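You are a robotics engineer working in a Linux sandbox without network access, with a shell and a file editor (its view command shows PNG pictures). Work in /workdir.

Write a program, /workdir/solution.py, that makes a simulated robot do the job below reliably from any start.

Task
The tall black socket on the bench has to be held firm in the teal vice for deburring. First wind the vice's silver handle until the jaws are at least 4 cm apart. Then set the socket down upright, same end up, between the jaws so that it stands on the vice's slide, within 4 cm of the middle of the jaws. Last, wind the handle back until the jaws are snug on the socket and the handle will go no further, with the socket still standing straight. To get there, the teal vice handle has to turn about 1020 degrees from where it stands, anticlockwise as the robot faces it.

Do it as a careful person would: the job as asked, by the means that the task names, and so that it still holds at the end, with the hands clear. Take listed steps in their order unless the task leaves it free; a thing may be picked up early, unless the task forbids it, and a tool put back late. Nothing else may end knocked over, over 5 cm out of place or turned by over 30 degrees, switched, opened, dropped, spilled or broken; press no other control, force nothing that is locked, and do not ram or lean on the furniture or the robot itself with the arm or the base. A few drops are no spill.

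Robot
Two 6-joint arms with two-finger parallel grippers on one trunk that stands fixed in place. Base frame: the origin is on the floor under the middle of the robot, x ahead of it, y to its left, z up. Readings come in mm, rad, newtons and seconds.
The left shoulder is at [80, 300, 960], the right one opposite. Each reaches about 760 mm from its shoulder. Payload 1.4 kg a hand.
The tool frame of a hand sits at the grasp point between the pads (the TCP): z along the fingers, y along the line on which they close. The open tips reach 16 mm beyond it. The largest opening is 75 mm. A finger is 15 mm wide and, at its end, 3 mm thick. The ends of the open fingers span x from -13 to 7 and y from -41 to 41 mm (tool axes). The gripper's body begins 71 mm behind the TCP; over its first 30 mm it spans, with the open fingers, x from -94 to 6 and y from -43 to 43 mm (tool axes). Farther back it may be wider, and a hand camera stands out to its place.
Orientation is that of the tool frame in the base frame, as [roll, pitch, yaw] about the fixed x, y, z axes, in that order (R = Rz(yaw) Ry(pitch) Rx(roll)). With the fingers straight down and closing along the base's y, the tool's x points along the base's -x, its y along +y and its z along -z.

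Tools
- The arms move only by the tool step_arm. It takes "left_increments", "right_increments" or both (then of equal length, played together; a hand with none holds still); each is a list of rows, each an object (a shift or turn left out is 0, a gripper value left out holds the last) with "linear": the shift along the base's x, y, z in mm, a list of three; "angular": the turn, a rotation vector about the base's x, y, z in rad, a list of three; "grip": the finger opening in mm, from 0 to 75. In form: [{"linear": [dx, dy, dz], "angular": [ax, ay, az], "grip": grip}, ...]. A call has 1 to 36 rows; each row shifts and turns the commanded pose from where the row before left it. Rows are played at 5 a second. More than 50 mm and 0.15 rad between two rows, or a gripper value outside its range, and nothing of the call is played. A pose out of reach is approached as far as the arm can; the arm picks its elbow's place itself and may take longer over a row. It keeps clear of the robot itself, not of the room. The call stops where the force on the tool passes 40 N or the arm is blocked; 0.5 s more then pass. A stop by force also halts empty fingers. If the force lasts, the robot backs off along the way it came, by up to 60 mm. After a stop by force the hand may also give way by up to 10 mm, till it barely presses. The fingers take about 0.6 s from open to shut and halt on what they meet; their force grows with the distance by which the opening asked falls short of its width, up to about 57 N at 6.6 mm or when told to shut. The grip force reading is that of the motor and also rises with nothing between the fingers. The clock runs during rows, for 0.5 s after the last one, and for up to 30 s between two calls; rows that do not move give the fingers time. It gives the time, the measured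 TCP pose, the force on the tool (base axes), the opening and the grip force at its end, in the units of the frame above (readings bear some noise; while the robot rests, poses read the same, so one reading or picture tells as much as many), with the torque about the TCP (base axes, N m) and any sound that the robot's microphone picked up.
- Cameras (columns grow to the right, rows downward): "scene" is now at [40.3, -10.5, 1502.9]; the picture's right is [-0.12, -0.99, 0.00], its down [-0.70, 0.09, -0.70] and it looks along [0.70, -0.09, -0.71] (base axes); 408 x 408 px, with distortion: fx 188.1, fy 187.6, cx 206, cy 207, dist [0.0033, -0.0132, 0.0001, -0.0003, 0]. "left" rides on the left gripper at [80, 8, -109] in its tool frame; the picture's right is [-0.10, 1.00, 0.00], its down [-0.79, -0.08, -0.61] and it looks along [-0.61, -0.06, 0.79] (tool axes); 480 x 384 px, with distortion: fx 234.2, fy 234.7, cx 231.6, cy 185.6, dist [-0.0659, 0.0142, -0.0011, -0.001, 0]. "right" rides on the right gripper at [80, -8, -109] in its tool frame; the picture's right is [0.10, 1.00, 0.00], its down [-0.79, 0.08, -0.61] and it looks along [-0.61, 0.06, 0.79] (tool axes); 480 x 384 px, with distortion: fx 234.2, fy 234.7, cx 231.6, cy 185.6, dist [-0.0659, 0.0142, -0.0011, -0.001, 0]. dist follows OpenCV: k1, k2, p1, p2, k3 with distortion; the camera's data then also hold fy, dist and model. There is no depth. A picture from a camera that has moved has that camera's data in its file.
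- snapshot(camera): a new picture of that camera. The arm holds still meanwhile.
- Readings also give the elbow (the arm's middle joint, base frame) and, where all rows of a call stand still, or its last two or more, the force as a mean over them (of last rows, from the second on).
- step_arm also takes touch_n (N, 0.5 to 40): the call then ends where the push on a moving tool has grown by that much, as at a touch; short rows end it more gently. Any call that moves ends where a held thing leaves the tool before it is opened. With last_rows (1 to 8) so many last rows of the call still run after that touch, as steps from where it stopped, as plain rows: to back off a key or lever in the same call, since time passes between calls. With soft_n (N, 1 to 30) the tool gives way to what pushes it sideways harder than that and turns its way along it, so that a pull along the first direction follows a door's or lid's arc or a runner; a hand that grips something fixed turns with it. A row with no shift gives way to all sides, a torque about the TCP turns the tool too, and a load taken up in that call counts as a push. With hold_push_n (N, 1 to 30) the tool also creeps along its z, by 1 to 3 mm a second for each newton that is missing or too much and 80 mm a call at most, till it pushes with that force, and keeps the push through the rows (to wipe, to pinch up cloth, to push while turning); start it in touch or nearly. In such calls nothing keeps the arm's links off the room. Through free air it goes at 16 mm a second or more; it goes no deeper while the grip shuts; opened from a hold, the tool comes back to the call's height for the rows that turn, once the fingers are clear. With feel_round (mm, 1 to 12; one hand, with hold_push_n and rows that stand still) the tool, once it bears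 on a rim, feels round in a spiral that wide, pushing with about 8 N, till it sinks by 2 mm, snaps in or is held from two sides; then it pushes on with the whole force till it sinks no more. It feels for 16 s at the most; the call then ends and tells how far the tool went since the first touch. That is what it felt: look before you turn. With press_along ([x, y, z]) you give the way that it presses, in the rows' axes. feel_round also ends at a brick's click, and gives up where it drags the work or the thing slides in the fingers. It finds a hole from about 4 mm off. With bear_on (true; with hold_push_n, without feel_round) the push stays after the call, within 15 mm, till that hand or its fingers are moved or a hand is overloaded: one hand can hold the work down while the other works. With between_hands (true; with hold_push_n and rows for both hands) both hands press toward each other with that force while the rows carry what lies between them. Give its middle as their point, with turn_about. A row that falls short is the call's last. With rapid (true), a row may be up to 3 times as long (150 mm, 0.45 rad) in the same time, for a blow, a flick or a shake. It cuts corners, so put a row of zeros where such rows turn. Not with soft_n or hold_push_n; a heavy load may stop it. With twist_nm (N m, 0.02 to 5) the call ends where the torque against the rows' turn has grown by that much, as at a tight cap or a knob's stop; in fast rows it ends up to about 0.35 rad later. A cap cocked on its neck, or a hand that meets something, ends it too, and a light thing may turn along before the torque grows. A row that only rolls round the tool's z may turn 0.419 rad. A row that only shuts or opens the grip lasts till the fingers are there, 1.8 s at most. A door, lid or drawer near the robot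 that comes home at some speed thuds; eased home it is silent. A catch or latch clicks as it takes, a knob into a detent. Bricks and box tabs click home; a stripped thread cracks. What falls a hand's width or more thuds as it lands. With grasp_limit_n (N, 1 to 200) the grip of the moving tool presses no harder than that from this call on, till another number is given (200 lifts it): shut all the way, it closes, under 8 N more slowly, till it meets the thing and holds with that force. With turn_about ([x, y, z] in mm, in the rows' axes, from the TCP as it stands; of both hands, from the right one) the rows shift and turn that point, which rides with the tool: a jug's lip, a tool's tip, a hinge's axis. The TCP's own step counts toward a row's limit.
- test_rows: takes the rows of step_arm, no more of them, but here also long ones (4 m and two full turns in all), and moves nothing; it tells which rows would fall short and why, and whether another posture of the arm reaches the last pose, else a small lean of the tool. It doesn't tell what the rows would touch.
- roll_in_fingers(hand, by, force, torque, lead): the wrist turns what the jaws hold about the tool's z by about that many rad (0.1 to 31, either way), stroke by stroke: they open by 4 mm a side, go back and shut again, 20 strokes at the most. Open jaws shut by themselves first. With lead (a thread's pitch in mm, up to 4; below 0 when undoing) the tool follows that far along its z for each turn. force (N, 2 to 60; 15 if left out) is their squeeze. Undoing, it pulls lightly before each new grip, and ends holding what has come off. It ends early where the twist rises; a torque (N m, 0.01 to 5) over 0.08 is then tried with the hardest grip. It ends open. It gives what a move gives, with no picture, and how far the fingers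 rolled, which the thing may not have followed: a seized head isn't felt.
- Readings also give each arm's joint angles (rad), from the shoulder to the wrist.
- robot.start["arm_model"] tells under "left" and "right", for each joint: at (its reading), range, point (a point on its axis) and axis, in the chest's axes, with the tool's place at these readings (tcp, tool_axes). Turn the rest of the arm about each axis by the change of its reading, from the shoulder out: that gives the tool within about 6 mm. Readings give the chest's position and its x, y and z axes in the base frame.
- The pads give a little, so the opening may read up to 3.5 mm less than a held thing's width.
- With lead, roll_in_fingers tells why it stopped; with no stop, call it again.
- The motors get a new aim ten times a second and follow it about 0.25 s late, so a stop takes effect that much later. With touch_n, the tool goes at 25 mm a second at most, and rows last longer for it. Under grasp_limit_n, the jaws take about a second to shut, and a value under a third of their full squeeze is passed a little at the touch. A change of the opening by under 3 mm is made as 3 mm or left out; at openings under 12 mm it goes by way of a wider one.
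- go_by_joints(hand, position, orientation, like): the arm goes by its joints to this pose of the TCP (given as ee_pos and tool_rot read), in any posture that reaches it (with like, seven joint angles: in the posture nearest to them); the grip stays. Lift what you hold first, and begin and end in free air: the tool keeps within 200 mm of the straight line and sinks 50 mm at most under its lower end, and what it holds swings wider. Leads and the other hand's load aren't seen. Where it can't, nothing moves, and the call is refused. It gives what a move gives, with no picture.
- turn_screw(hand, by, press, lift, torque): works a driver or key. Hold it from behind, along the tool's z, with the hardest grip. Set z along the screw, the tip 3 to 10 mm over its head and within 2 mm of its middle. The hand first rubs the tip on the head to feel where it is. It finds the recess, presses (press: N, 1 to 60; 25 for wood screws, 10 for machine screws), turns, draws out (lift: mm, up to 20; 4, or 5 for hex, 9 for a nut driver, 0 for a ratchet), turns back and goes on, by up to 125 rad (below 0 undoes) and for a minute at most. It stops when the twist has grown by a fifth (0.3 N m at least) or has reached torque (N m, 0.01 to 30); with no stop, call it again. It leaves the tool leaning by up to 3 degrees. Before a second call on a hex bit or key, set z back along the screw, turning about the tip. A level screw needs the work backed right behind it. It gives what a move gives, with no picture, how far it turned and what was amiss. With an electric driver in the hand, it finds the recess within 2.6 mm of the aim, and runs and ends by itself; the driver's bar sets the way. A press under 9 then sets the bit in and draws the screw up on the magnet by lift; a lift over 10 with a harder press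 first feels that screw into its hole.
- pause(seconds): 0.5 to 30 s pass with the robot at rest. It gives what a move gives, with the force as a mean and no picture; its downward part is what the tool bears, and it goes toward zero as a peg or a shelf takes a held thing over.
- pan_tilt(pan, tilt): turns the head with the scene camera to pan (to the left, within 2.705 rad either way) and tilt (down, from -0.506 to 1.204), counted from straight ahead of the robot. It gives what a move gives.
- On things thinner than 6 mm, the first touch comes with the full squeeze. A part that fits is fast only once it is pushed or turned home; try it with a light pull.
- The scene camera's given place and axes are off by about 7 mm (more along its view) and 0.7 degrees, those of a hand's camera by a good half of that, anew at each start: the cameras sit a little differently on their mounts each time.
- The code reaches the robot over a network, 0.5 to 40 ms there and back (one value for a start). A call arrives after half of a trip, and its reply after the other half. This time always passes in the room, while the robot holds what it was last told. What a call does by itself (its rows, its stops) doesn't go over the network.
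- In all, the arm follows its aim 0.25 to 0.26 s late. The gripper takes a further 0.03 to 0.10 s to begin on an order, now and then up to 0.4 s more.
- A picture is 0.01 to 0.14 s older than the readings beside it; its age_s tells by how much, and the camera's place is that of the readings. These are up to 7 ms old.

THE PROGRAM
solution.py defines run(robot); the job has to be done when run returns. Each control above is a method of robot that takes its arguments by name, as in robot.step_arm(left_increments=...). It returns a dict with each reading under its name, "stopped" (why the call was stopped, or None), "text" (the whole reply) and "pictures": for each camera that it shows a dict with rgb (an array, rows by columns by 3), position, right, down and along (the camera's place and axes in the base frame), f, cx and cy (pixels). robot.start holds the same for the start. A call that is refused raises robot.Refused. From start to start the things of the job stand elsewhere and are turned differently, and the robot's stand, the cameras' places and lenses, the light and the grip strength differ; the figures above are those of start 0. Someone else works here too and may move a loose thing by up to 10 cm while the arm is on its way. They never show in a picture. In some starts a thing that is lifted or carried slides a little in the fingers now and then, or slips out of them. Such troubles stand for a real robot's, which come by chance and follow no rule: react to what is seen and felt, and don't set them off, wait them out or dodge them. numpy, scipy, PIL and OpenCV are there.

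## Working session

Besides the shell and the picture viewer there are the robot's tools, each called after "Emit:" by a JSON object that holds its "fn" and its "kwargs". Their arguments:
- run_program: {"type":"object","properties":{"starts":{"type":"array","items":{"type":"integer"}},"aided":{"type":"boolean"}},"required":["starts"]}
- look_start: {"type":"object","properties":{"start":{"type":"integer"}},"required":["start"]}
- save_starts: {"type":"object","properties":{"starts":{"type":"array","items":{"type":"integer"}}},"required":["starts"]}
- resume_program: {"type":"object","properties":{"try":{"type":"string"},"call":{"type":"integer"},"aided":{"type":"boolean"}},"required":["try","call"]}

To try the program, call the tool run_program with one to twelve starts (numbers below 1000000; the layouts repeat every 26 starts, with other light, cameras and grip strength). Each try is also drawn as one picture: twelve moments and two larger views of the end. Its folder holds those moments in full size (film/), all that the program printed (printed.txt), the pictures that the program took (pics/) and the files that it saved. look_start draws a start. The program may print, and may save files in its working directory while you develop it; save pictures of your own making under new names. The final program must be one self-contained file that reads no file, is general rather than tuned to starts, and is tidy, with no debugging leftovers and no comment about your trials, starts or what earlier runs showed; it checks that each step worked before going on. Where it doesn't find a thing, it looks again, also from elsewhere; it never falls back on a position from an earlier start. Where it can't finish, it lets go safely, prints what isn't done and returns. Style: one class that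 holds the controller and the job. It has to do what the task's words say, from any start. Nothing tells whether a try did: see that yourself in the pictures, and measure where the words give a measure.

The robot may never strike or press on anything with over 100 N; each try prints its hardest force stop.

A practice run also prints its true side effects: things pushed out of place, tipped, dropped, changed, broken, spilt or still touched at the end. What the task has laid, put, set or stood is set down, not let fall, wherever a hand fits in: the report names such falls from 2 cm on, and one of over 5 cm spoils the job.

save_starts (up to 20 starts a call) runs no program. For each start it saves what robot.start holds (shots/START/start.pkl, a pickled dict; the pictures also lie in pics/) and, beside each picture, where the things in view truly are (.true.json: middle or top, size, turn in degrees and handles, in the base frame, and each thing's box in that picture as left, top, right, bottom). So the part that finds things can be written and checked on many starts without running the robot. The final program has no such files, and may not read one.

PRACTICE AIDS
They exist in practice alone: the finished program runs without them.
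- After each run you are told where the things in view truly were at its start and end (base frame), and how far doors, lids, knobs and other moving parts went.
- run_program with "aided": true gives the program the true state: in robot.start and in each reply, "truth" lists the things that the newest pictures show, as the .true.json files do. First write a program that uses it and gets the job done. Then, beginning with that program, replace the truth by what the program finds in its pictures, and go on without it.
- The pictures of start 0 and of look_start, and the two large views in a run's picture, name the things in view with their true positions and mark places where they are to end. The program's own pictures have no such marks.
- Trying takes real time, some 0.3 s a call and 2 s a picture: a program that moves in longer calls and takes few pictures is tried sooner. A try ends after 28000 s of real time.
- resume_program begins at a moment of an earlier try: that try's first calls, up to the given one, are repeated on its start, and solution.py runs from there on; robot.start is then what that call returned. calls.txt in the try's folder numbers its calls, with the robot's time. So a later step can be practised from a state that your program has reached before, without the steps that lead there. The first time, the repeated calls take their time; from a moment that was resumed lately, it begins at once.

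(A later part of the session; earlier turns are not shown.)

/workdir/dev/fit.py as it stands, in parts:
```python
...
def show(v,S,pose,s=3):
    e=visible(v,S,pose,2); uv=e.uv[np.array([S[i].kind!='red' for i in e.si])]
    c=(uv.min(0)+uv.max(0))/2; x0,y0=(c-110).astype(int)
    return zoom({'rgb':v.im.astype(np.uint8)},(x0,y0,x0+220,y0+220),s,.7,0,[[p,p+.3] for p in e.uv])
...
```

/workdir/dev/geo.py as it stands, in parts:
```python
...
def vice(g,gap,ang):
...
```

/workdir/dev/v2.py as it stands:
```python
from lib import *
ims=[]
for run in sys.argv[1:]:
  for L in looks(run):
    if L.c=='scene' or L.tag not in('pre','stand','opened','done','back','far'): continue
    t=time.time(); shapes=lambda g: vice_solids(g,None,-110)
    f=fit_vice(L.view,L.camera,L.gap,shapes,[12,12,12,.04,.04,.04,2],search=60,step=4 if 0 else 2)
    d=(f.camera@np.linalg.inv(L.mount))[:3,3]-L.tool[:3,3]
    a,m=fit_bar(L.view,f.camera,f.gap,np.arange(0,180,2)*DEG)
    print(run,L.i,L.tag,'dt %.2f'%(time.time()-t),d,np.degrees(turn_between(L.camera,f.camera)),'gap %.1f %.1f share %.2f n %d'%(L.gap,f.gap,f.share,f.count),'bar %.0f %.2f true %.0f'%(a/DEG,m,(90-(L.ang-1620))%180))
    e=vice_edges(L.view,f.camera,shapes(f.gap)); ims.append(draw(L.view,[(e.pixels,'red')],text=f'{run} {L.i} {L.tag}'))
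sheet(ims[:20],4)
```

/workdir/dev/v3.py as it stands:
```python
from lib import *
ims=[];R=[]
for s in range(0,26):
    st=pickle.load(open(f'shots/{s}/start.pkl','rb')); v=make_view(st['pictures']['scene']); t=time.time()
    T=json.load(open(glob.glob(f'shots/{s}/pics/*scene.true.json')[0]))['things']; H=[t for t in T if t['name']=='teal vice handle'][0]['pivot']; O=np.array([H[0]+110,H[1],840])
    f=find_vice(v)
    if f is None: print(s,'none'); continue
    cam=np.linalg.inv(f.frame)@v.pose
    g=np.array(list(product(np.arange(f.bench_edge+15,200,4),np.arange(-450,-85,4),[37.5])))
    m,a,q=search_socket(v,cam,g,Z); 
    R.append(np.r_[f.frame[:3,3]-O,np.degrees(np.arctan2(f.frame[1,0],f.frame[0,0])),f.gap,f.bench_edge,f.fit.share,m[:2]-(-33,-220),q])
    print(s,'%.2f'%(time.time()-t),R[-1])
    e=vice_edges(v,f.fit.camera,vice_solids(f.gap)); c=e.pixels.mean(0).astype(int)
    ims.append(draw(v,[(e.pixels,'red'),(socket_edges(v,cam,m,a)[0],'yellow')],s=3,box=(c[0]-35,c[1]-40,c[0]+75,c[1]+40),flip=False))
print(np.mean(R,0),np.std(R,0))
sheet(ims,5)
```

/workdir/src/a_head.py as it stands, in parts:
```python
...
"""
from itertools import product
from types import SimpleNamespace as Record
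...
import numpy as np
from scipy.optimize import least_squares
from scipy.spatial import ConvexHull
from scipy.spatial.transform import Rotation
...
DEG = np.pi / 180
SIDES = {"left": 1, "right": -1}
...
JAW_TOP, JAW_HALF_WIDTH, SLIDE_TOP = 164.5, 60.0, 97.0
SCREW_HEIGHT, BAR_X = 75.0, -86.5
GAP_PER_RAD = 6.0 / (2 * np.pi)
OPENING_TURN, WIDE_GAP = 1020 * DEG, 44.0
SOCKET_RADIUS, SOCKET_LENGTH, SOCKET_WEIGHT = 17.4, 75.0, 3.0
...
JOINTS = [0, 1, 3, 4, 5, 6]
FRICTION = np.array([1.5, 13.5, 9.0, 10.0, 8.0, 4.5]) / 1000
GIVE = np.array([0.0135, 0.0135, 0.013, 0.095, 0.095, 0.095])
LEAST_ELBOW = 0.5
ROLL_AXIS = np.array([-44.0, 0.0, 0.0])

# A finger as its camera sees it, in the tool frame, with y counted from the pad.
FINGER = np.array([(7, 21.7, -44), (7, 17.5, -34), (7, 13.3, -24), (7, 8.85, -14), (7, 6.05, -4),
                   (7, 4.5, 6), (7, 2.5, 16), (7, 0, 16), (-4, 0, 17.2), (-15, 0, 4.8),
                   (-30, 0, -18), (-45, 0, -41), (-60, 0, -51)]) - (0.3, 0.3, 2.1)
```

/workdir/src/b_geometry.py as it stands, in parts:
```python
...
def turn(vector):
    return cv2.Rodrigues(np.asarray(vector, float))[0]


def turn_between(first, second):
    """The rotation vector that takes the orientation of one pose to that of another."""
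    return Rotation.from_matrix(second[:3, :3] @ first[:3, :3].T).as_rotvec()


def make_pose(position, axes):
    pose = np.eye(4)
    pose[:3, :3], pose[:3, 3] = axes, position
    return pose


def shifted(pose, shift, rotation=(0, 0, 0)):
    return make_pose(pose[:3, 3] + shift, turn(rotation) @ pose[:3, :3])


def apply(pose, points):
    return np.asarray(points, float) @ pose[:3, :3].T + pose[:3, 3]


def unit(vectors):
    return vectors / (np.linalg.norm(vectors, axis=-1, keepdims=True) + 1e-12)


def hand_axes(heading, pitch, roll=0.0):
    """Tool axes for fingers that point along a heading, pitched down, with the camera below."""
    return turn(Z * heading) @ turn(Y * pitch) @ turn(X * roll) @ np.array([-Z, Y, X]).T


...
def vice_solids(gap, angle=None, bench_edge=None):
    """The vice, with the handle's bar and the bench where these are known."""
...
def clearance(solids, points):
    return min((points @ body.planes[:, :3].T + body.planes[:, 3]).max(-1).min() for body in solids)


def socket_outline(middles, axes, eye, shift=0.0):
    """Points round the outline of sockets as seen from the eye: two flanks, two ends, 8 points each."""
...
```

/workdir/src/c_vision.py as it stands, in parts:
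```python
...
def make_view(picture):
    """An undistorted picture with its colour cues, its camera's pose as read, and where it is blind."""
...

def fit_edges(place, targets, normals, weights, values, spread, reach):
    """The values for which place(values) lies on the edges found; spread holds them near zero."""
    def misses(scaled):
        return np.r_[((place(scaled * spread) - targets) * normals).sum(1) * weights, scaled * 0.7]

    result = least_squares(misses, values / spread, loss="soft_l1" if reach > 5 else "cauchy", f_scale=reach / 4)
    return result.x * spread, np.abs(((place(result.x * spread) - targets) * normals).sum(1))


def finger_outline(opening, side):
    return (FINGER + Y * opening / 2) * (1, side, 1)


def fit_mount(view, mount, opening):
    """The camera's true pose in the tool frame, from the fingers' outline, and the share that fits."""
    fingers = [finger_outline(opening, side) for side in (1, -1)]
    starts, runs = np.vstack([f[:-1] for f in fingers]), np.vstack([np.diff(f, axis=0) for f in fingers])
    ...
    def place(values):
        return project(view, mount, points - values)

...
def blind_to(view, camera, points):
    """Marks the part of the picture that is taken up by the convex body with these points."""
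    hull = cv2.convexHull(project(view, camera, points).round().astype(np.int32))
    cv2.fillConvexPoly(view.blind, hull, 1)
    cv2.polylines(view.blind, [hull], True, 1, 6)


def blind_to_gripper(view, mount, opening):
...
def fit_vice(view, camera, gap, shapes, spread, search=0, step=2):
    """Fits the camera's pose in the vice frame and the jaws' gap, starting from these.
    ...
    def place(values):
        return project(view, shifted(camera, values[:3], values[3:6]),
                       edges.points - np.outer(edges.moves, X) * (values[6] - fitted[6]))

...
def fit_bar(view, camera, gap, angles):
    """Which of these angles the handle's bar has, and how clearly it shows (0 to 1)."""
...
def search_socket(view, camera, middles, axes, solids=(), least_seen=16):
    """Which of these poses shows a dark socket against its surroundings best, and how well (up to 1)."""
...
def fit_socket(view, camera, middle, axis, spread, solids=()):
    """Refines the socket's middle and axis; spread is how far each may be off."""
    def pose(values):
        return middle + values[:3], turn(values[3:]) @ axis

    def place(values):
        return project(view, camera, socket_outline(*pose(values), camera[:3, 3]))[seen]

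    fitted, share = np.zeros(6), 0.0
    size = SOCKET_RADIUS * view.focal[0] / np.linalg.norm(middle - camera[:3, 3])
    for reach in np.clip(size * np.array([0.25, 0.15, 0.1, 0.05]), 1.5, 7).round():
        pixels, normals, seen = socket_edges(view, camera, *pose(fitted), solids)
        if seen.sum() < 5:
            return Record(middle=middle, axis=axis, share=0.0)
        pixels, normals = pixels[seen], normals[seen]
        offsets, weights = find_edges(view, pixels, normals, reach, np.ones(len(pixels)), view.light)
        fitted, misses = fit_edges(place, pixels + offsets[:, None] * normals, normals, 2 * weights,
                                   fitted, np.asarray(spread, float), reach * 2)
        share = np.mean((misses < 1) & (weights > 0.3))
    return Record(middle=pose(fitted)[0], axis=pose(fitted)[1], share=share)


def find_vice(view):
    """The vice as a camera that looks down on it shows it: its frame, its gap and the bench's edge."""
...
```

```bash
cd /workdir && python3 - <<'E'
import re
p='src/c_vision.py'; s=open(p).read()
a=s.index('def fit_edges'); b=s.index('def finger_outline')
s=s[:a]+'''def fit_edges(place, targets, normals, weights, values, spread, reach):
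    """The values for which place(values) lies on the edges found; spread holds them near zero."""
    def misses(trial):
        return ((place(trial) - targets) * normals).sum(1)

    for _ in range(8):
        miss = misses(values)
        slopes = np.array([misses(values + step) - miss for step in np.diag(spread) / 100]) * 100
        excess = 1 + (4 * miss * weights / reach) ** 2
        pulls = slopes * weights ** 2 / (np.sqrt(excess) if reach > 5 else excess)
        values = values - spread * np.linalg.solve(pulls @ slopes.T + np.eye(len(values)) / 2,
                                                   pulls @ miss + values / spread / 2)
    return values, np.abs(misses(values))


'''+s[b:]
s=s.replace("normals, 2 * weights,\n                                   fitted, np.asarray(spread, float), reach * 2)","normals, weights,\n                                   fitted, np.asarray(spread, float), reach)")
s=s.replace("pixels + offsets[:, None] * normals, normals, weights,\n                                   fitted, np.asarray","pixels + (offsets[:, None] + BLUR) * normals, normals, weights,\n                                   fitted, np.asarray")
open(p,'w').write(s)
p='src/a_head.py'; s=open(p).read()
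s=s.replace("from scipy.optimize import least_squares\n","")
s+='''
# Pixels by which a dark thing's outline lies inside its true one.
BLUR = 0.3
'''
open(p,'w').write(s)
E
python3 dev/v5.py 008_start{0,1,3,4,5,6,7,8,9,10,11,12} | grep -v "lift1\|end" | cut -c1-110 | sort -k3,3 -s; python3 dev/v2.py 007_start2 008_start{4,6,10}; python3 dev/v3.py | tail -1
```

```text
008_start0 7 at dt 0.05 q 0.92 share 0.94 [0.68 0.9  0.79] [0.17 0.02] 0 in tool [-10.23   0.58   1.44] [  1.2
008_start1 6 at dt 0.06 q 0.90 share 0.97 [ 3.31 -1.52  3.59] [-0.82  0.49] 0 in tool [-14.72  -2.21  -4.01] [
008_start3 6 at dt 0.05 q 0.84 share 0.97 [ 1.66 -2.58  4.13] [-0.26  1.19] 0 in tool [-16.33  -0.3   -7.02] [
008_start4 7 at dt 0.05 q 0.93 share 0.94 [-0.08 -6.31  2.95] [-0.17  1.24] 0 in tool [-25.34   0.74 -16.77] [
008_start5 7 at dt 0.05 q 0.82 share 0.94 [ 0.76 -1.65 -0.16] [0.28 0.68] 0 in tool [-17.42   0.91  -7.8 ] [ -
008_start6 6 at dt 0.05 q 0.90 share 0.91 [1.55 2.29 2.1 ] [ 0.27 -1.04] 0 in tool [ 2.83 -5.99 13.75] [ -1.08
008_start7 7 at dt 0.05 q 0.91 share 0.94 [ 0.88 -1.16  1.83] [-0.13  0.18] 0 in tool [-13.47  -0.88  -2.14] [
008_start8 7 at dt 0.05 q 0.93 share 0.94 [1.36 4.95 1.58] [ 0.07 -0.71] 0 in tool [-3.77  0.91  8.  ] [  2.21
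008_start9 6 at dt 0.05 q 0.89 share 0.94 [ 3.05 -4.58  2.31] [-0.61  1.1 ] 0 in tool [-17.22  -1.41  -6.89] [
008_start10 6 at dt 0.05 q 0.88 share 0.94 [ 1.47 -6.93  2.98] [-0.57  1.58] 0 in tool [-26.21  -0.86 -15.19] 
008_start11 6 at dt 0.05 q 0.85 share 0.94 [0.84 4.45 0.31] [ 0.28 -0.55] 0 in tool [-6.06 -2.57  5.61] [  3.3
008_start12 7 at dt 0.05 q 0.89 share 0.97 [-0.6   1.02  1.65] [-0.79  0.24] 0 in tool [-11.78  -0.78  -1.84] 
008_start0 1 pre dt 0.31 q 0.81 share 0.94 [ 2.05 -0.98  0.52] [-0.76  0.47] 0 in tool [ -76.76 -108.72  183.9
008_start1 1 pre dt 0.33 q 0.91 share 0.97 [ 4.86 -0.43  0.45] [-1.01  0.41] 0 in tool [ -81.34 -101.36  182.6
008_start3 1 pre dt 0.31 q 0.81 share 0.94 [ 4.09 -1.07  0.94] [-1.02  0.5 ] 0 in tool [ -79.41 -100.62  182.2
008_start4 1 pre dt 0.32 q 0.82 share 0.96 [-0.9  -0.38 -0.15] [-0.66  0.23] 0 in tool [-102.58  -92.59  164.2
008_start5 1 pre dt 0.30 q 0.80 share 0.94 [ 0.77 -0.57 -1.18] [-0.95 -0.21] 0 in tool [ -73.53 -105.75  174. 
008_start6 1 pre dt 0.30 q 0.82 share 0.94 [ 6.16 -1.64 -0.71] [-1.41  0.3 ] 0 in tool [ -50.89 -110.61  206.4
008_start7 1 pre dt 0.30 q 0.81 share 0.91 [ 1.36 -0.51 -0.1 ] [-0.87  0.15] 0 in tool [ -75.1  -105.04  183.5
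008_start8 1 pre dt 0.29 q 0.81 share 0.94 [ 2.61 -0.93  0.05] [-0.94  0.34] 0 in tool [ -62.92 -115.12  190.5
008_start9 1 pre dt 0.29 q 0.84 share 0.97 [ 2.24 -0.27 -0.46] [-0.92 -0.13] 0 in tool [-76.92 -96.02 179.59] 
008_start10 1 pre dt 0.29 q 0.86 share 0.97 [ 0.39  0.08 -0.58] [-0.69 -0.11] 0 in tool [-89.12 -96.26 167.14]
008_start11 1 pre dt 0.29 q 0.82 share 0.91 [ 4.15 -1.51 -0.52] [-0.87  0.1 ] 0 in tool [ -75.26 -109.77  190.
008_start12 1 pre dt 0.31 q 0.81 share 0.94 [ 1.43 -1.19  0.02] [-1.2   0.18] 0 in tool [ -78.77 -103.86  187.
008_start0 3 pregrasp dt 0.07 q 0.79 share 0.91 [ 0.86 -0.3  -0.16] [0.19 0.01] 0 in tool [-20.24  -4.73  77.4
008_start1 3 pregrasp dt 0.08 q 0.91 share 1.00 [ 3.03 -0.9   3.13] [-0.06  0.51] 0 in tool [-26.58   0.92  71
008_start3 3 pregrasp dt 0.08 q 0.93 share 0.97 [ 1.98 -3.1   2.89] [-0.    1.02] 0 in tool [-29.04   1.59  68
008_start4 3 pregrasp dt 0.08 q 0.86 share 0.94 [-0.51 -7.34  1.59] [-0.24  1.27] 0 in tool [-39.75   2.24  58
008_start5 3 pregrasp dt 0.07 q 0.85 share 0.91 [ 0.36 -1.34 -1.73] [-0.01  0.42] 0 in tool [-22.97   2.36  67
008_start6 3 pregrasp dt 0.08 q 0.80 share 0.91 [1.32 2.83 1.32] [ 0.65 -0.89] 0 in tool [-6.94 -4.43 89.82] [
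008_start7 3 pregrasp dt 0.07 q 0.92 share 0.94 [ 0.94 -0.94  1.29] [-0.09  0.28] 0 in tool [-25.63  -0.37  73
008_start8 3 pregrasp dt 0.07 q 0.79 share 0.97 [ 0.7   3.71 -0.21] [ 0.47 -0.73] 0 in tool [-9.15 -2.85 83.95
008_start9 3 pregrasp dt 0.07 q 0.91 share 0.97 [ 3.77 -4.24  2.32] [-0.23  1.11] 0 in tool [-33.4    2.1   66
008_start10 3 pregrasp dt 0.07 q 0.91 share 0.91 [ 2.59 -6.62  2.81] [-0.37  1.56] 0 in tool [-42.72   1.54  6
008_start11 3 pregrasp dt 0.07 q 0.90 share 0.91 [ 1.19  3.93 -0.53] [ 0.5  -0.38] 0 in tool [-16.85  -0.6   8
008_start12 3 pregrasp dt 0.07 q 0.92 share 0.94 [ 0.49 -1.22  1.53] [-0.28  0.23] 0 in tool [-19.87   2.83  7
007_start2 1 pre dt 0.43 [-4.75  0.2   4.54] [ 1.   -0.19 -1.  ] gap 27.0 27.8 share 0.83 n 217 bar 90 0.99 true 90
007_start2 3 stand dt 0.57 [-5.29 -4.11  3.77] [ 1.4  -0.58 -0.21] gap 27.0 27.1 share 0.78 n 311 bar 90 0.97 true 90
007_start2 10 stand dt 0.57 [-7.4  -2.45  2.99] [ 1.32 -0.55 -0.01] gap 30.0 30.3 share 0.81 n 302 bar 91 0.97 true 92
007_start2 17 stand dt 0.58 [-7.17 -2.43  3.14] [ 1.33 -0.64  0.07] gap 33.0 33.4 share 0.81 n 307 bar 92 0.97 true 91
007_start2 24 stand dt 0.24 [-6.22 -2.47  3.9 ] [ 1.38 -0.5   0.05] gap 36.0 35.7 share 0.86 n 311 bar 91 1.00 true 90
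007_start2 31 stand dt 0.22 [-6.59 -2.44  4.06] [ 1.4  -0.48 -0.  ] gap 39.0 38.7 share 0.85 n 320 bar 92 1.00 true 91
007_start2 38 stand dt 0.23 [-6.88 -2.36  4.11] [ 1.29 -0.57 -0.03] gap 42.0 42.7 share 0.84 n 337 bar 92 1.00 true 90
007_start2 45 stand dt 0.23 [-4.78 -4.55  3.23] [ 1.33 -0.66 -0.34] gap 42.0 41.7 share 0.81 n 311 bar 91 0.97 true 91
007_start2 51 opened dt 0.23 [-5.61 -4.81  1.96] [ 1.17 -0.11 -0.5 ] gap 45.0 45.1 share 0.83 n 313 bar 93 0.97 true 92
007_start2 67 far dt 0.25 [-3.63 -0.92  0.76] [ 0.58  0.34 -1.13] gap 45.0 44.4 share 0.81 n 342 bar 96 1.00 true 92
007_start2 93 back dt 0.25 [-10.4   -1.2   -1.76] [ 2.12 -1.24 -1.16] gap 45.0 47.7 share 0.72 n 386 bar 170 0.92 true 92
007_start2 98 stand dt 0.22 [-5.3  -4.92  2.18] [ 1.09 -0.11 -0.56] gap 45.0 45.1 share 0.86 n 290 bar 93 0.97 true 92
007_start2 106 stand dt 0.23 [-7.57 -2.82  1.68] [ 1.1  -0.22 -0.29] gap 42.0 42.4 share 0.83 n 303 bar 90 0.97 true 88
007_start2 114 stand dt 0.23 [-7.45 -3.04  2.02] [ 1.09 -0.23 -0.27] gap 39.0 39.3 share 0.83 n 292 bar 92 0.95 true 90
007_start2 122 stand dt 0.24 [-8.21 -1.99  2.53] [ 1.46 -0.7   0.16] gap 36.2 37.2 share 0.76 n 353 bar 77 0.97 true 76
007_start2 131 stand dt 0.24 [-4.73 -4.21  0.39] [ 1.37 -0.64 -0.17] gap 34.9 33.6 share 0.55 n 511 bar 159 0.91 true 157
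007_start2 138 done dt 0.22 [-8.89 -3.77  0.01] [ 1.23 -0.57 -0.11] gap 34.8 37.3 share 0.84 n 260 bar 164 1.00 true 160
008_start4 1 pre dt 0.21 [  1.62  -6.02 -15.48] [-0.26  4.67 -1.85] gap 27.0 28.1 share 0.84 n 204 bar 94 0.96 true 90
008_start6 1 pre dt 0.22 [-11.44   5.19  20.3 ] [ 0.9  -3.52 -0.64] gap 27.0 28.2 share 0.85 n 242 bar 91 0.97 true 90
008_start10 1 pre dt 0.21 [  2.95  -7.78 -14.9 ] [-5.41  2.91  0.12] gap 27.0 27.7 share 0.79 n 205 bar 97 0.93 true 90
[   4.58    2.07    0.57   -0.21   26.94 -105.53    0.75    2.01   -0.62    0.88] [9.63 6.67 8.6  0.57 0.03 2.39 0.04 3.16 2.7  0.03]
```

```bash
cd /workdir && python3 - <<'E'
p='src/b_geometry.py'; s=open(p).read()
if 'def arm_pose' not in s:
  s+='''

def about_roll_axis(pose, shift, rotation):
    """A tool pose, turned about the wrist's roll axis where that passes the pads, and shifted."""
    axes = turn(rotation) @ pose[:3, :3]
    return make_pose(apply(pose, ROLL_AXIS) + shift - axes @ ROLL_AXIS, axes)


def pose_gap(first, second):
    """The shift and rotation with which about_roll_axis takes one tool pose to another."""
    return apply(second, ROLL_AXIS) - apply(first, ROLL_AXIS), turn_between(first, second)


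def poses_between(first, second, step, angle, least=1):
    shift, rotation = pose_gap(first, second)
    count = int(max(np.linalg.norm(shift) // step + 1, np.linalg.norm(rotation) // angle + 1, least))
    return [about_roll_axis(first, shift * part, rotation * part) for part in np.arange(1, count + 1) / count]


def arm_pose(arm, joints):
    """The tool's pose at these joint angles, and its Jacobian."""
    link, axes, points = np.eye(4), [], []
    for axis, point, angle in zip(arm.axes, arm.points, joints - arm.rest):
        axes.append(link[:3, :3] @ axis)
        points.append(apply(link, point))
        rotation = turn(axis * angle)
        link = link @ make_pose(point - rotation @ point, rotation)
    pose = link @ arm.tool
    return pose, np.c_[np.cross(axes, pose[:3, 3] - np.array(points)), axes].T


def arm_joints(arm, pose, joints, least_elbow=0.2):
    """The joint angles near these that come closest to a pose, and by how many mm they miss it."""
    scale = np.array([1, 1, 1, 200, 200, 200.0])
    low, high = arm.limits.T + ((0.05,), (-0.05,))
    low[2] = least_elbow
    joints = np.clip(joints, low, high)
    for _ in range(40):
        reached, jacobian = arm_pose(arm, joints)
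        miss = np.r_[pose[:3, 3] - reached[:3, 3], turn_between(reached, pose)] * scale
        slopes = jacobian.T * scale
        pull = slopes @ miss
        slopes[((joints <= low) & (pull < 0)) | ((joints >= high) & (pull > 0))] = 0
        change = np.linalg.solve(slopes @ slopes.T + 50 * np.eye(6), slopes @ miss)
        if np.abs(change).max() < 1e-4:
            break
        joints = np.clip(joints + change * min(1, 0.4 / np.abs(change).max()), low, high)
    return joints, np.linalg.norm(miss)


def hand_points(opening, side):
    """Points on the parts of a hand that hang lowest: the fingers' lower edges, and body and camera."""
    edge = np.array([np.interp(np.arange(-44, 17, 2), FINGER[:7, 2], FINGER[:7, k]) for k in range(3)]).T
    edge = np.vstack([edge * (1, part, 1) for part in (0, 0.5, 1)]) + Y * opening / 2
    body = list(product([6], (-43, 0, 43), (-71, -101, -130))) + [(30, 0, -115), (55, 0, -112)]
    camera = np.array(list(product((-13, 13), repeat=3))) + (80, 8 * side, -109)
    return np.vstack([edge, edge * (1, -1, 1)]), np.vstack([body, camera])
'''
open(p,'w').write(s)
E
cat > src/d_job.py <<'E'


# ---------------------------------------------------------------- the job

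class ViceJob:
    """Opens the vice, stands the socket in it and winds it tight."""

    def __init__(self, robot):
        self.robot, self.readings = robot, robot.start
        self.hands = {side: self.make_hand(side) for side in SIDES}
        self.winder = self.hands["right"]
        self.frame = self.bench_edge = None
        self.gap, self.gap_looks = None, 0
        self.bar = self.first_bar = None
        self.to_do = ["open the vice", "stand the socket in the vice", "tighten the vice"]

    def make_hand(self, side):
        model, chest = self.readings["arm_model"][side], np.array(self.readings["chest position"])
        arm = Record(rest=np.array(model["at"])[JOINTS], axes=unit(np.array(model["axis"])[JOINTS]),
                     points=np.array(model["point"])[JOINTS] + chest, limits=np.array(model["range"])[JOINTS],
                     tool=make_pose(model["tcp"] + chest,
                                    Rotation.from_matrix(np.transpose(model["tool_axes"])).as_matrix()))
        hand = Record(side=side, sign=SIDES[side], arm=arm, drive=np.zeros(6), trim=np.zeros(6), load=0.0,
                      offset=np.zeros(3), twist=np.zeros(3), located=False, parked=False, held=None)
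        hand.aim = self.read_pose(hand)
        view = make_view(self.readings["pictures"][side])
        nominal = np.linalg.inv(hand.aim) @ view.pose
        mount, share = fit_mount(view, nominal, self.width(hand))
        hand.mount = mount if share > 0.4 else nominal
        return hand

    # ------------------------------------------------------------ readings and motion

    def read_pose(self, hand):
        return make_pose(self.readings[hand.side + "_ee_pos"],
                         Rotation.from_euler("xyz", self.readings[hand.side + "_tool_rot"]).as_matrix())

    def joints(self, hand):
        angles = np.array(self.readings[hand.side + "_joint angles"])[JOINTS]
        return arm_joints(hand.arm, self.read_pose(hand), angles)[0]

    def width(self, hand):
        return self.readings[hand.side + "_grip_width"]

    def tool(self, hand):
        """Where the tool is in the vice frame, going by the readings and the last look."""
        return about_roll_axis(np.linalg.inv(self.frame) @ self.read_pose(hand), hand.offset, hand.twist)

    def as_read(self, hand, pose):
        return self.frame @ about_roll_axis(pose, -hand.offset, -hand.twist)

    def play(self, hand, rows):
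        """Plays rows; tells whether they all ran."""
        for first in range(0, len(rows), 36):
            self.readings = self.robot.step_arm(**{hand.side + "_increments": rows[first:first + 36]})
            if self.readings["stopped"] or "out of reach" in self.readings["text"]:
                hand.aim = self.read_pose(hand)
                return False
        return True

    def drive(self, hand, poses, step, load=None, grip=None):
        """Leads the read pose along straight lines, aiming ahead of it by the joints' friction and give."""
        path, joints, rows = [self.read_pose(hand)], self.joints(hand), []
        for pose in poses:
            path += poses_between(path[-1], pose, step, step / 220, 1 if load is None else 4)
        for pose, hand.load in zip(path[1:], np.linspace(hand.load, hand.load if load is None else load,
                                                         len(path))[1:]):
            before, joints = joints, arm_joints(hand.arm, pose, joints)[0]
            hand.drive = np.clip(hand.drive + (joints - before) / 0.001, -1, 1)
            lever = pose[:3, :3] @ hand.held.middle if hand.held else np.zeros(3)
            torques = hand.load * np.r_[Z, np.cross(lever, Z)] @ arm_pose(hand.arm, joints)[1] / 1000
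            lead = joints + FRICTION * hand.drive + hand.trim + GIVE * torques
            goal = arm_pose(hand.arm, np.clip(lead, *(hand.arm.limits.T + ((0.01,), (-0.01,)))))[0]
            for aim in poses_between(hand.aim, goal, 42, 0.148):
                rows.append({"linear": (aim - hand.aim)[:3, 3].tolist(),
                             "angular": turn_between(hand.aim, aim).tolist()})
                hand.aim = aim
        if grip is not None:
            rows[0]["grip"] = float(grip)
        hand.goal, hand.parked = joints, False
        return self.play(hand, rows + [{}, {}])

    def move(self, hand, *poses, step=28, grip=None, within=None):
        """Moves through free air by way of these poses, and settles within so many mm of the last."""
        poses = [self.as_read(hand, pose) for pose in poses]
        for _ in range(4):
            if not self.drive(hand, poses, step, grip=grip):
                return False
            hand.trim = np.clip(hand.trim + 0.7 * (hand.goal - self.joints(hand)), -0.035, 0.035)
            miss = self.read_pose(hand) - arm_pose(hand.arm, hand.goal)[0]
            if within is None or np.linalg.norm(miss[:3, 3]) < within:
                break
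            poses, grip = poses[-1:], None
        return True

    def press(self, hand, pose, step=28, load=None, grip=None):
        """Moves while the hand, or what it holds, touches something."""
        return self.drive(hand, [self.as_read(hand, pose)], step, load, grip)

    def set_grip(self, hand, opening):
        self.play(hand, [{"grip": float(opening)}, {}, {}])

    def park(self, hand):
        if not hand.parked:
            self.drive(hand, [arm_pose(hand.arm, PARKED)[0]], 28)
            hand.parked = True

    # ------------------------------------------------------------ looking

    def scene_view(self):
        return make_view(self.robot.snapshot(camera="scene")["pictures"]["scene"])

    def survey(self):
        """Finds the vice and the bench with the head camera, turning the head if need be."""
        found = find_vice(make_view(self.readings["pictures"]["scene"]))
        for pan, tilt in ((0.0, 0.75), (0.5, 0.75), (-0.5, 0.75), (0.0, 0.5), (0.0, 1.0)):
            if found:
                break
            for hand in self.hands.values():
                self.park(hand)
            self.robot.pan_tilt(pan=pan, tilt=tilt)
            found = find_vice(self.scene_view())
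        if not found:
            raise RuntimeError("the vice was not found")
        self.frame, self.gap, self.bench_edge = found.frame, found.gap, found.bench_edge

    def shapes(self, gap=None):
        return vice_solids(self.gap if gap is None else gap, self.bar, self.bench_edge)

    def hand_view(self, hand):
        view = make_view(self.robot.snapshot(camera=hand.side)["pictures"][hand.side])
        blind_to_gripper(view, hand.mount, self.width(hand))
        return view

    def look_at_vice(self, hand, doubt, gap_doubt=0.3):
        """Corrects the tool's pose, which may be off by doubt mm, from a picture of the vice."""
        view = self.hand_view(hand)
        if hand.held:
            self.follow_held(hand, view)
        fit = fit_vice(view, self.tool(hand) @ hand.mount, self.gap, self.shapes,
                       [doubt] * 3 + [min(doubt / 250, 0.05)] * 3 + [gap_doubt], search=4 * int(doubt) * (doubt > 5))
        if fit.share < 0.55:
            return None
        hand.offset, hand.twist = pose_gap(np.linalg.inv(self.frame) @ self.read_pose(hand),
                                           fit.camera @ np.linalg.inv(hand.mount))
        hand.located, fit.view = True, view
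        return fit

    def look_at_handle(self, hand, doubt):
        """As look_at_vice, and also measures the jaws' gap and the angle of the handle's bar."""
        fit = self.look_at_vice(hand, doubt, 3.0)
        if not fit:
            return False
        angles = np.arange(-90, 90, 2) * DEG + (self.bar or 0.0)
        angle, merit = fit_bar(fit.view, fit.camera, fit.gap, angles)
        if merit < 0.6:
            return False
        if self.bar is None:
            self.bar = self.first_bar = angle
        self.note_bar(angle)
        self.gap_looks += 1
        self.gap += (fit.gap - self.gap) / self.gap_looks
        return True

    def note_bar(self, angle):
        self.gap -= (angle - self.bar) * GAP_PER_RAD
        self.bar = angle

    def overview(self, hand):
        """Takes a hand to a safe place in front of the vice and looks at it from there."""
        for other in self.hands.values():
            if other is not hand:
                self.park(other)
        for aside, height in ((130, 125), (170, 150), (90, 165)):
            self.move(hand, make_pose((-230, hand.sign * aside, height),
                                      hand_axes(-hand.sign * aside / 340, 24 * DEG)), grip=75)
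            if self.look_at_handle(hand, 12 if hand.located else 25):
                return
        raise RuntimeError("the hand's camera does not show the vice")

    # ------------------------------------------------------------ the handle

    def bar_pose(self, roll, back):
        """The tool so many mm short of the bar, with the wrist's roll axis on the vice's screw."""
        axes = hand_axes(0, 0, roll)
        return make_pose((BAR_X - self.gap - back, 0, SCREW_HEIGHT) - axes @ ROLL_AXIS, axes)

    def roll(self, hand):
        across = self.tool(hand)[:3, 0]
        return np.arctan2(across[1], -across[2])

    def face_handle(self, hand, roll):
        """Goes to the pose in front of the bar, rolling the way that the wrist allows."""
        rolls = np.linspace(self.roll(hand), roll, 3)[1:]
        return self.move(hand, *[self.bar_pose(angle, STAND_OFF) for angle in rolls])

    def wind(self, goal):
        """Winds the handle to this angle, stroke by stroke; tells whether it stuck before that."""
        hand, way, misses = self.winder, np.sign(goal - self.bar), 0
        self.move(hand, self.bar_pose(0, STAND_OFF + 15), grip=BAR_OPENING)
        while misses < 4:
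            self.face_handle(hand, -way * np.pi / 2)
            if not self.look_at_handle(hand, 10):
                misses += 1
                self.overview(hand)
                self.move(hand, self.bar_pose(0, STAND_OFF + 15), grip=BAR_OPENING)
            if way * (goal - self.bar) < 7 * DEG:
                return False
            roll = way * ((way * self.bar + WIDEST_ROLL) % np.pi - WIDEST_ROLL)
            self.face_handle(hand, roll)
            if self.move(hand, self.bar_pose(roll, 4), step=12):
                self.set_grip(hand, 0)
            gripped = 5 < self.width(hand) < 14
            stuck = gripped and self.stroke(hand, roll, way * min(way * (goal - self.bar), np.pi / 2 - way * roll))
            self.press(hand, self.tool(hand), grip=BAR_OPENING)
            self.set_grip(hand, BAR_OPENING)
            self.move(hand, self.bar_pose(self.roll(hand), STAND_OFF), step=12)
            if stuck:
                return True
            misses += not gripped
        raise RuntimeError("the handle could not be gripped")

    def stroke(self, hand, roll, angle):
        """Turns the gripped bar, in short steps where the jaws near the socket; tells whether it stuck."""
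        way, shut, start = np.sign(angle), self.width(hand), self.bar
        done = 0.0
        while done < abs(angle):
            careful = way > 0 and self.gap < 2 * SOCKET_RADIUS + 2.5
            done = min(done + (7 if careful else 61) * DEG, abs(angle))
            ran = self.press(hand, self.bar_pose(roll + way * done, 4))
            self.note_bar(start + self.roll(hand) - roll)
            if not ran or done - way * (self.bar - start) > TIGHT_LAG or self.width(hand) > shut + 2:
                return True
        return False

    def open_vice(self):
        """Winds the jaws apart and leaves the bar upright, out of the way of the hand."""
        for _ in range(3):
            goal = min(self.first_bar - OPENING_TURN, self.bar - (WIDE_GAP - 1.5 - self.gap) / GAP_PER_RAD)
            goal = np.pi * np.floor(goal / np.pi + 0.05)
            if goal < self.bar - 10 * DEG:
                self.wind(goal)
                self.leave_handle()
            if self.gap > WIDE_GAP - 2 and abs(np.sin(self.bar)) < 0.25:
                return
        raise RuntimeError("the jaws do not open far enough")

    def leave_handle(self):
        self.move(self.winder, self.bar_pose(0, STAND_OFF + 15))
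        self.overview(self.winder)

    # ------------------------------------------------------------ the socket

    def find_socket(self):
        """The middle of the socket where it stands on the bench, from the head camera."""
        spots = np.array([(x, y, SOCKET_LENGTH / 2) for x in np.arange(self.bench_edge + 5, 200, 4)
                          for y in np.arange(-460, 300, 4) if abs(y) > 60])
        for _ in range(2):
            view = self.scene_view()
            middle, _, merit = search_socket(view, np.linalg.inv(self.frame) @ view.pose, spots, Z)
            if merit > 0.68:
                return middle
            for hand in self.hands.values():
                self.park(hand)
        raise RuntimeError("the socket is not standing on the bench")

    def slot(self):
        return np.array([-1 - self.gap / 2, 0, SLIDE_TOP + SOCKET_LENGTH / 2])

    def heading(self, hand, point):
        """The way from the arm's base to a point, along which it reaches farthest."""
        way = point - apply(np.linalg.inv(self.frame), hand.arm.points[0]) - hand.offset
        return np.arctan2(way[1], way[0])

    def grasp_pose(self, hand, middle, pitch):
        """The tool's pose with the pads on the top of an upright socket."""
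        heading = self.heading(hand, middle)
        rise = SOCKET_LENGTH / 2 - GRIP_LENGTH + 7 / np.cos(pitch) + 4 * np.tan(pitch)
        return make_pose(middle + turn(Z * heading) @ (-4, 0, rise), hand_axes(heading, pitch))

    def steepest_pitch(self, hand, *middles):
        """The steepest pitch at which the hand reaches the socket at all these places, or None."""
        shapes, joints = self.shapes(), REACHING
        parts = hand_points(75, hand.sign)[1]
        for pitch in np.arange(24, -1, -3) * DEG:
            for middle in middles:
                pose = self.grasp_pose(hand, middle, pitch)
                farther = self.as_read(hand, shifted(pose, REACH_MARGIN * pose[:3, 2]))
                if clearance(shapes, apply(pose, parts)) < 7:
                    break
                joints, miss = arm_joints(hand.arm, farther, joints, LEAST_ELBOW)
                if miss > 0.5:
                    break
            else:
                return pitch
        return None

    def plan(self, middle):
        """Which hand takes the socket, at what pitch, and to which spot on the bench if not into the vice."""
        plans = []
        for hand in self.hands.values():
            pitch = self.steepest_pitch(hand, self.slot(), middle)
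            if pitch is not None:
                plans.append((pitch - 10 * DEG * (hand.sign * middle[1] < 0), hand, pitch, None))
        if not plans:
            for giver, taker in permutations(self.hands.values()):
                for inward, aside in product((38, 60), (185, 160, 135)):
                    spot = np.array([self.bench_edge + inward, giver.sign * aside, SOCKET_LENGTH / 2])
                    pitch, next_pitch = self.steepest_pitch(giver, middle, spot), None
                    if pitch is not None:
                        next_pitch = self.steepest_pitch(taker, self.slot(), spot)
                    if next_pitch is not None:
                        plans.append((next_pitch + aside / 2000, giver, pitch, spot))
        if not plans:
            raise RuntimeError("the socket is out of reach")
        return max(plans, key=lambda plan: plan[0])[1:]

    def look_at_socket(self, hand, middle, doubt):
        """The standing socket within doubt mm of this place, as the hand's camera shows it."""
        view, camera = self.hand_view(hand), self.tool(hand) @ hand.mount
        level, upward = np.linspace(-doubt, doubt, 17), np.linspace(-14, 14, 9)
        middle, _, merit = search_socket(view, camera, middle + np.array(list(product(level, level, upward))), Z)
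        fit = fit_socket(view, camera, middle, Z, [8, 8, 8, 0.02, 0.02, 0.02])
        return fit if merit > 0.55 and fit.share > 0.65 else None

    def follow_held(self, hand, view):
        """Measures how the socket sits in the fingers, and hides it from the view."""
        held = hand.held
        slides = held.middle + np.outer(np.arange(-14, 5, 1.0), held.axis)
        middle, _, _ = search_socket(view, hand.mount, slides, held.axis, least_seen=12)
        fit = fit_socket(view, hand.mount, middle, held.axis, [2, 0.5, 2, 0.01, 0.02, 0.01])
        if fit.share > 0.6:
            held.middle, held.axis = fit.middle, fit.axis
        blind_to(view, hand.mount, socket_outline(held.middle, held.axis, hand.mount[:3, 3]))

    def holds_socket(self, hand):
        return abs(self.width(hand) - 2 * SOCKET_RADIUS + 1.5) < 3.5

    def pick(self, hand, middle, pitch):
        """Grips the socket and lifts it; tells whether it was there and is held."""
        def short_of(back):
            pose = self.grasp_pose(hand, middle, pitch)
            return shifted(pose, back * (0.3 * Z - turn(Z * self.heading(hand, middle)) @ X))

        self.move(hand, short_of(130), short_of(85), grip=75)
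        for back, doubt in ((35, 32), (0, 14), (0, 10), (0, 10)):
            seen = self.look_at_socket(hand, middle, doubt)
            if not seen:
                break
            middle = seen.middle
            if np.linalg.norm((short_of(0) - self.tool(hand))[:3, 3]) < 2:
                break
            if not self.move(hand, short_of(back), step=12, within=1.2):
                seen = None
                break
        if seen:
            to_tool = np.linalg.inv(self.tool(hand))
            top, axis = apply(to_tool, middle + seen.axis * SOCKET_LENGTH / 2), to_tool[:3, :3] @ seen.axis
            self.set_grip(hand, 0)
            if self.holds_socket(hand):
                axis = unit(axis * (1, 0, 1))
                hand.held = Record(middle=top * (1, 0, 1) - axis * SOCKET_LENGTH / 2, axis=axis, source=middle)
                self.press(hand, self.tool(hand), load=SOCKET_WEIGHT)
                self.move(hand, shifted(self.tool(hand), 25 * Z), step=8)
                return self.holds_socket(hand)
            self.set_grip(hand, 75)
        self.move(hand, short_of(130))
        return False

    def carry_pose(self, hand, middle, heading=None):
        """The tool's pose with the held socket upright at this place."""
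        axis = hand.held.axis
        axes = hand_axes(self.heading(hand, middle) if heading is None else heading, np.arctan2(-axis[2], -axis[0]))
        axes = turn(np.cross(axes @ axis, Z)) @ axes
        return make_pose(middle - axes @ hand.held.middle, axes)

    def carry(self, hand, *middles, heading=None, **options):
        ran = self.move(hand, *[self.carry_pose(hand, middle, heading) for middle in middles], **options)
        return ran and self.holds_socket(hand)

    def set_down(self, hand, middle, heading=None):
        """Lowers the socket until its weight is taken, lets go and draws the hand away."""
        pose = self.carry_pose(hand, middle, heading)
        self.press(hand, pose, step=3)
        self.press(hand, shifted(pose, -Z), load=0.0)
        for more in (4, 9):
            self.set_grip(hand, 2 * SOCKET_RADIUS + more)
        hand.held = None
        above = shifted(pose, 30 * Z - 10 * pose[:3, 2])
        self.move(hand, above, step=8)
        self.move(hand, shifted(above, -110 * pose[:3, 2] * (1, 1, 0)))

    def lowest_middle(self, hand, heading):
        """The middle of the held socket in the vice, as low as the slide and the jaws under the fingers let it."""
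        middle, shapes = self.slot(), self.shapes()
        fingers = hand_points(2 * SOCKET_RADIUS, hand.sign)[0]
        while clearance(shapes, apply(self.carry_pose(hand, middle, heading), fingers)) < 0:
            middle = middle + Z / 2
        return middle

    def insert(self, hand):
        """Brings the held socket between the jaws from the hand's own side and sets it down."""
        heading, source = self.heading(hand, self.slot()), hand.held.source

        def beside(distance):
            return self.lowest_middle(hand, heading) + (0, hand.sign * distance, 9)

        way = [beside(150)]
        if hand.sign * source[1] < 0:
            back = 70 * turn(Z * self.heading(hand, source)) @ X
            over = np.array([source[0] - back[0], source[1] - back[1], JAW_TOP + SOCKET_LENGTH / 2 + 25])
            way = [over, (over[0], hand.sign * 140, over[2]), beside(150)]
        if not self.carry(hand, *way) or not self.carry(hand, beside(120), heading=heading):
            return False
        if not any(self.look_at_vice(hand, doubt) for doubt in (12, 20)):
            return False
        for distance, doubt in ((90, 5), (48, 4), (0, None)):
            if not self.carry(hand, beside(distance), heading=heading, step=10, within=1.2):
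                return False
            if doubt:
                self.look_at_vice(hand, doubt)
                if not self.carry(hand, beside(distance), heading=heading, within=1.2):
                    return False
        self.look_at_vice(hand, 2)
        self.set_down(hand, self.lowest_middle(hand, heading), heading)
        self.hand_view(hand)
        return True

    def load_vice(self):
        for _ in range(8):
            middle = self.find_socket()
            hand, pitch, spot = self.plan(middle)
            if hand.parked:
                self.overview(hand)
                continue
            if self.pick(hand, middle, pitch):
                if spot is None:
                    if self.insert(hand):
                        self.overview(hand)
                        self.scene_view()
                        return
                elif self.carry(hand, spot + 12 * Z, within=1.5):
                    self.set_down(hand, spot)
            if hand.held:
                raise RuntimeError("the socket was lost")
            self.overview(hand)
        raise RuntimeError("the socket could not be brought into the vice")

    def close_vice(self):
        self.overview(self.winder)
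        self.wind(self.bar + (self.gap - 2 * SOCKET_RADIUS + 4) / GAP_PER_RAD)
        self.leave_handle()
        self.scene_view()

    def run(self):
        try:
            self.survey()
            self.overview(self.winder)
            for step in (self.open_vice, self.load_vice, self.close_vice):
                step()
                self.to_do.pop(0)
        except (RuntimeError, self.robot.Refused) as trouble:
            print(f"Stopped because {trouble}. Not done: {'; '.join(self.to_do)}.")
        else:
            print("The socket stands clamped in the vice.")


def run(robot):
    ViceJob(robot).run()
E
python3 - <<'E'
p='/workdir/src/a_head.py'; s=open(p).read()
s=s.replace("from itertools import product","from itertools import permutations, product")
s=s.replace("ROLL_AXIS = np.array([-44.0, 0.0, 0.0])\n","""ROLL_AXIS = np.array([-44.0, 0.0, 0.0])
PARKED = np.array([-0.5, -0.1, 1.7, 1.1, 1.57, 0.0])
REACHING = np.array([0.0, 0.8, 1.3, 0.0, 1.57, 0.0])
REACH_MARGIN = 15.0

# Working the handle and gripping the socket.
STAND_OFF, BAR_OPENING, WIDEST_ROLL, TIGHT_LAG = 40.0, 40.0, 105 * DEG, 7 * DEG
GRIP_LENGTH = 17.0
""")
open(p,'w').write(s)
E
cat > dev/logger.py <<'E'


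# ---- development logger
import pickle, traceback
np.set_printoptions(precision=1, suppress=True, linewidth=200)
LOG, NOTES = [], []
def note(*a):
    NOTES.append(f"{len(LOG):3d} " + " ".join(f"{x:.2f}" if isinstance(x, float) else str(x) for x in a))
class Spy:
    def __init__(s, robot): s.r = robot; s.start = robot.start; s.Refused = robot.Refused; s.truth = {t['name']: t for t in robot.start.get('truth', [])}; s.job = None
    def __getattr__(s, name):
        def call(**k):
            r = getattr(s.r, name)(**k)
            tag = "/".join(f.name for f in traceback.extract_stack() if hasattr(ViceJob, f.name) and f.name not in ('run', 'play', 'drive'))
            j = s.job; state = None
            if j is not None and j.frame is not None:
                state = pickle.dumps(dict(frame=j.frame, gap=j.gap, bar=j.bar, bench_edge=j.bench_edge, hands=j.hands, first_bar=j.first_bar, gap_looks=j.gap_looks))
            LOG.append((name, tag, k, dict(r), state))
            for t in r.get('truth', []): s.truth[t['name']] = t
            tr = ""
            if s.truth and 'truth' in r:
                H = s.truth['teal vice handle']; O = np.array([H['pivot'][0] + 110, H['pivot'][1], 840.]); now = {t['name'] for t in r['truth']}
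                if 'impact socket' in now: S = s.truth['impact socket']; tr += f" S{np.array(S['centre']) - O} t{S['tilt']}"
                if 'teal vice handle' in now: tr += f" H{H['now']:.0f}"
            if name == 'step_arm' and j is not None and j.frame is not None:
                side = next(iter(k)).split('_')[0]; h = j.hands[side]; j.readings = r
                g = arm_pose(h.arm, h.goal)[0] if hasattr(h, 'goal') else j.read_pose(h); p = j.read_pose(h)
                note(tag, side[0], f"t{r['time_s']:.0f} at{j.tool(h)[:3, 3]} miss{(p - g)[:3, 3]}{np.degrees(turn_between(g, p))} el{r[side + '_joint angles'][3]:.2f} w{r[side + '_grip_width']}" + tr,
                     *([r['stopped']] if r['stopped'] else []), *[l for l in r['text'].split('\n') if 'out of reach' in l or 'sound' in l or 'hear' in l])
            else: note(tag, name, k, tr)
            return r
        return call
def spy_on(name, show):
    f = globals()[name]
    def g(*a, **k):
        r = f(*a, **k); note('     ' + name, show(r, *a, **k)); return r
    globals()[name] = g
def spy_method(name, show):
    f = getattr(ViceJob, name)
    def g(self, *a, **k):
        r = f(self, *a, **k); note('     ' + name, show(self, r, *a)); return r
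    setattr(ViceJob, name, g)
spy_on('fit_mount', lambda r, v, m, o: f"{(r[0] - m)[:3, 3]} {r[1]:.2f}")
spy_on('fit_vice', lambda r, v, c, g, *a, **k: f"share {r.share:.2f} n{r.count} d{(r.camera - c)[:3, 3]}{np.degrees(turn_between(c, r.camera))} gap {g:.1f}>{r.gap:.1f}")
spy_on('fit_bar', lambda r, *a: f"{r[0] / DEG:.0f} {r[1]:.2f}")
spy_on('search_socket', lambda r, *a, **k: f"{r[0]} {r[2]:.2f}")
spy_on('fit_socket', lambda r, *a, **k: f"{r.middle} {np.degrees(np.arcsin(r.axis))} {r.share:.2f}")
spy_method('plan', lambda s, r, m: f"{r[0].side} {r[1] / DEG:.0f} {r[2]}")
def run(robot):
    spy = Spy(robot)
    try:
        spy.job = job = ViceJob(spy); job.run()
    except Exception:
        note(traceback.format_exc()); print(traceback.format_exc())
    finally:
        open('notes.txt', 'w').write("\n".join(NOTES) + "\n"); pickle.dump((dict(robot.start), LOG), open('log.pkl', 'wb'))
E
cat > build.sh <<'E'
#!/bin/sh
cd /workdir; cat src/a_head.py src/b_geometry.py src/c_vision.py src/d_job.py > final.py
if [ "$1" = final ]; then cp final.py solution.py; else cat final.py dev/logger.py $1 > solution.py; fi
python3 -m py_compile solution.py && wc -l solution.py
E
chmod +x build.sh; ./build.sh
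cat > dev/p1.py <<'E'
from lib import *
exec(open('src/d_job.py').read())
for s in (0,4,23,6,10,12,3,2,11,5):
    st=pickle.load(open(f'shots/{s}/start.pkl','rb')); j=ViceJob(Record(start=st))
    T=json.load(open(glob.glob(f'shots/{s}/pics/*scene.true.json')[0]))['things']; H=[t for t in T if t['name']=='teal vice handle'][0]['pivot']; O=np.array([H[0]+110,H[1],840])
    j.frame=make_pose(O,np.eye(3)); j.gap=46.5; j.bench_edge=-105; j.bar=0; t=time.time()
    h,p,spot=j.plan(np.array([-33,-220,37.5])); out=f'{s} {H[:2]} {h.side} {p/DEG:.0f} {spot} {time.time()-t:.1f}s'
    if spot is not None: h,p,spot=j.plan(spot); out+=f' then {h.side} {p/DEG:.0f} {spot}'
    print(out)
    R,L=j.hands['right'],j.hands['left']
    for n,h,P in(('stand',R,j.bar_pose(0,55)),('in',R,j.bar_pose(1.57,4)),('ovR',R,make_pose((-230,-130,125),hand_axes(130/340,24*DEG))),('ovL',L,make_pose((-230,130,125),hand_axes(-130/340,24*DEG)))):
        q,e=arm_joints(h.arm,j.as_read(h,P),REACHING); print('     ',n,q,'%.1f'%e)
for h in (R,L): print(arm_pose(h.arm,PARKED)[0][:3])
E
python3 dev/p1.py
```

```text
1052 solution.py
0 [633.0, 70.0] right 24 [ -67.  -135.    37.5] 0.5s then left 21 None
      stand [ 0.84  1.03  1.59 -1.04  2.42  0.  ] 0.0
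      in [ 0.77  1.13  1.35 -0.91  2.34  1.57] 0.0
      ovR [ 0.52  0.25  2.02 -0.28  1.7   0.06] 0.0
      ovL [ 0.15  0.09  2.22 -0.3   1.36 -0.1 ] 0.0
4 [633.0, 20.0] right 9 None 0.1s
      stand [ 0.77  0.94  1.8  -1.16  2.34 -0.  ] 0.0
      in [ 0.7   1.03  1.58 -1.04  2.27  1.57] 0.0
      ovR [ 0.4   0.18  2.12 -0.3   1.59  0.01] 0.0
      ovL [ 0.3   0.13  2.18 -0.31  1.49 -0.04] 0.0
23 [583.0, -30.0] right 24 None 0.0s
      stand [ 0.77  0.8   2.15 -1.38  2.34 -0.  ] 0.0
      in [ 0.69  0.87  1.97 -1.26  2.26  1.57] 0.0
      ovR [ 0.31 -0.06  2.37 -0.32  1.51 -0.03] 0.0
      ovL [ 0.49  0.03  2.28 -0.32  1.67  0.05] 0.0
6 [583.0, 20.0] right 24 None 0.0s
      stand [ 0.85  0.86  1.98 -1.27  2.42 -0.  ] 0.0
      in [ 0.77  0.94  1.79 -1.16  2.34  1.57] 0.0
      ovR [ 0.47  0.01  2.3  -0.32  1.65  0.03] 0.0
      ovL [ 0.34 -0.05  2.36 -0.32  1.54 -0.02] 0.0
10 [583.0, 70.0] right 18 None 0.1s
      stand [ 0.93  0.95  1.77 -1.15  2.5   0.  ] 0.0
      in [ 0.84  1.03  1.58 -1.04  2.41  1.57] 0.0
      ovR [ 0.6   0.1   2.2  -0.3   1.77  0.09] 0.0
      ovL [ 0.18 -0.1   2.4  -0.31  1.38 -0.08] 0.0
12 [583.0, 120.0] left 21 None 0.1s
      stand [ 0.98  1.05  1.53 -1.01  2.56  0.  ] 0.0
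      in [ 0.91  1.15  1.32 -0.9   2.48  1.57] 0.0
      ovR [ 0.71  0.21  2.07 -0.27  1.87  0.14] 0.0
      ovL [-0.   -0.12  2.41 -0.28  1.22 -0.16] 0.0
3 [533.0, 20.0] right 24 None 0.0s
      stand [ 0.95  0.81  2.13 -1.37  2.52 -0.  ] 0.0
      in [ 0.85  0.87  1.97 -1.27  2.42  1.57] 0.0
      ovR [ 0.55 -0.16  2.46 -0.3   1.72  0.07] 0.0
      ovL [ 0.41 -0.24  2.52 -0.29  1.6   0.01] 0.0
2 [533.0, 70.0] right 24 None 0.0s
      stand [ 1.02  0.88  1.92 -1.24  2.59  0.  ] 0.0
      in [ 0.92  0.95  1.77 -1.15  2.49  1.57] 0.0
      ovR [ 0.69 -0.05  2.35 -0.3   1.85  0.13] 0.0
      ovL [ 0.22 -0.31  2.57 -0.26  1.42 -0.07] 0.0
11 [533.0, 120.0] right 21 None 0.0s
      stand [ 1.07  0.98  1.69 -1.1   2.64 -0.  ] 0.0
      in [ 0.98  1.05  1.53 -1.01  2.55  1.57] 0.0
      ovR [ 0.81  0.08  2.21 -0.27  1.96  0.18] 0.0
      ovL [-0.   -0.34  2.58 -0.22  1.22 -0.16] 0.0
5 [533.0, 170.0] left 24 None 0.0s
      stand [ 1.12  1.11  1.41 -0.94  2.69 -0.  ] 0.0
      in [ 1.03  1.19  1.22 -0.84  2.6   1.57] 0.0
      ovR [ 0.9   0.22  2.05 -0.22  2.04  0.23] 0.0
      ovL [-0.22 -0.31  2.55 -0.17  1.03 -0.27] 0.0
[[  -0.79    0.48    0.38  326.24]
 [   0.43    0.88   -0.2  -445.13]
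 [  -0.43    0.     -0.9  1039.26]]
[[  -0.79   -0.48    0.38  326.28]
 [  -0.43    0.88    0.2   445.35]
 [  -0.43   -0.     -0.9  1039.23]]
```

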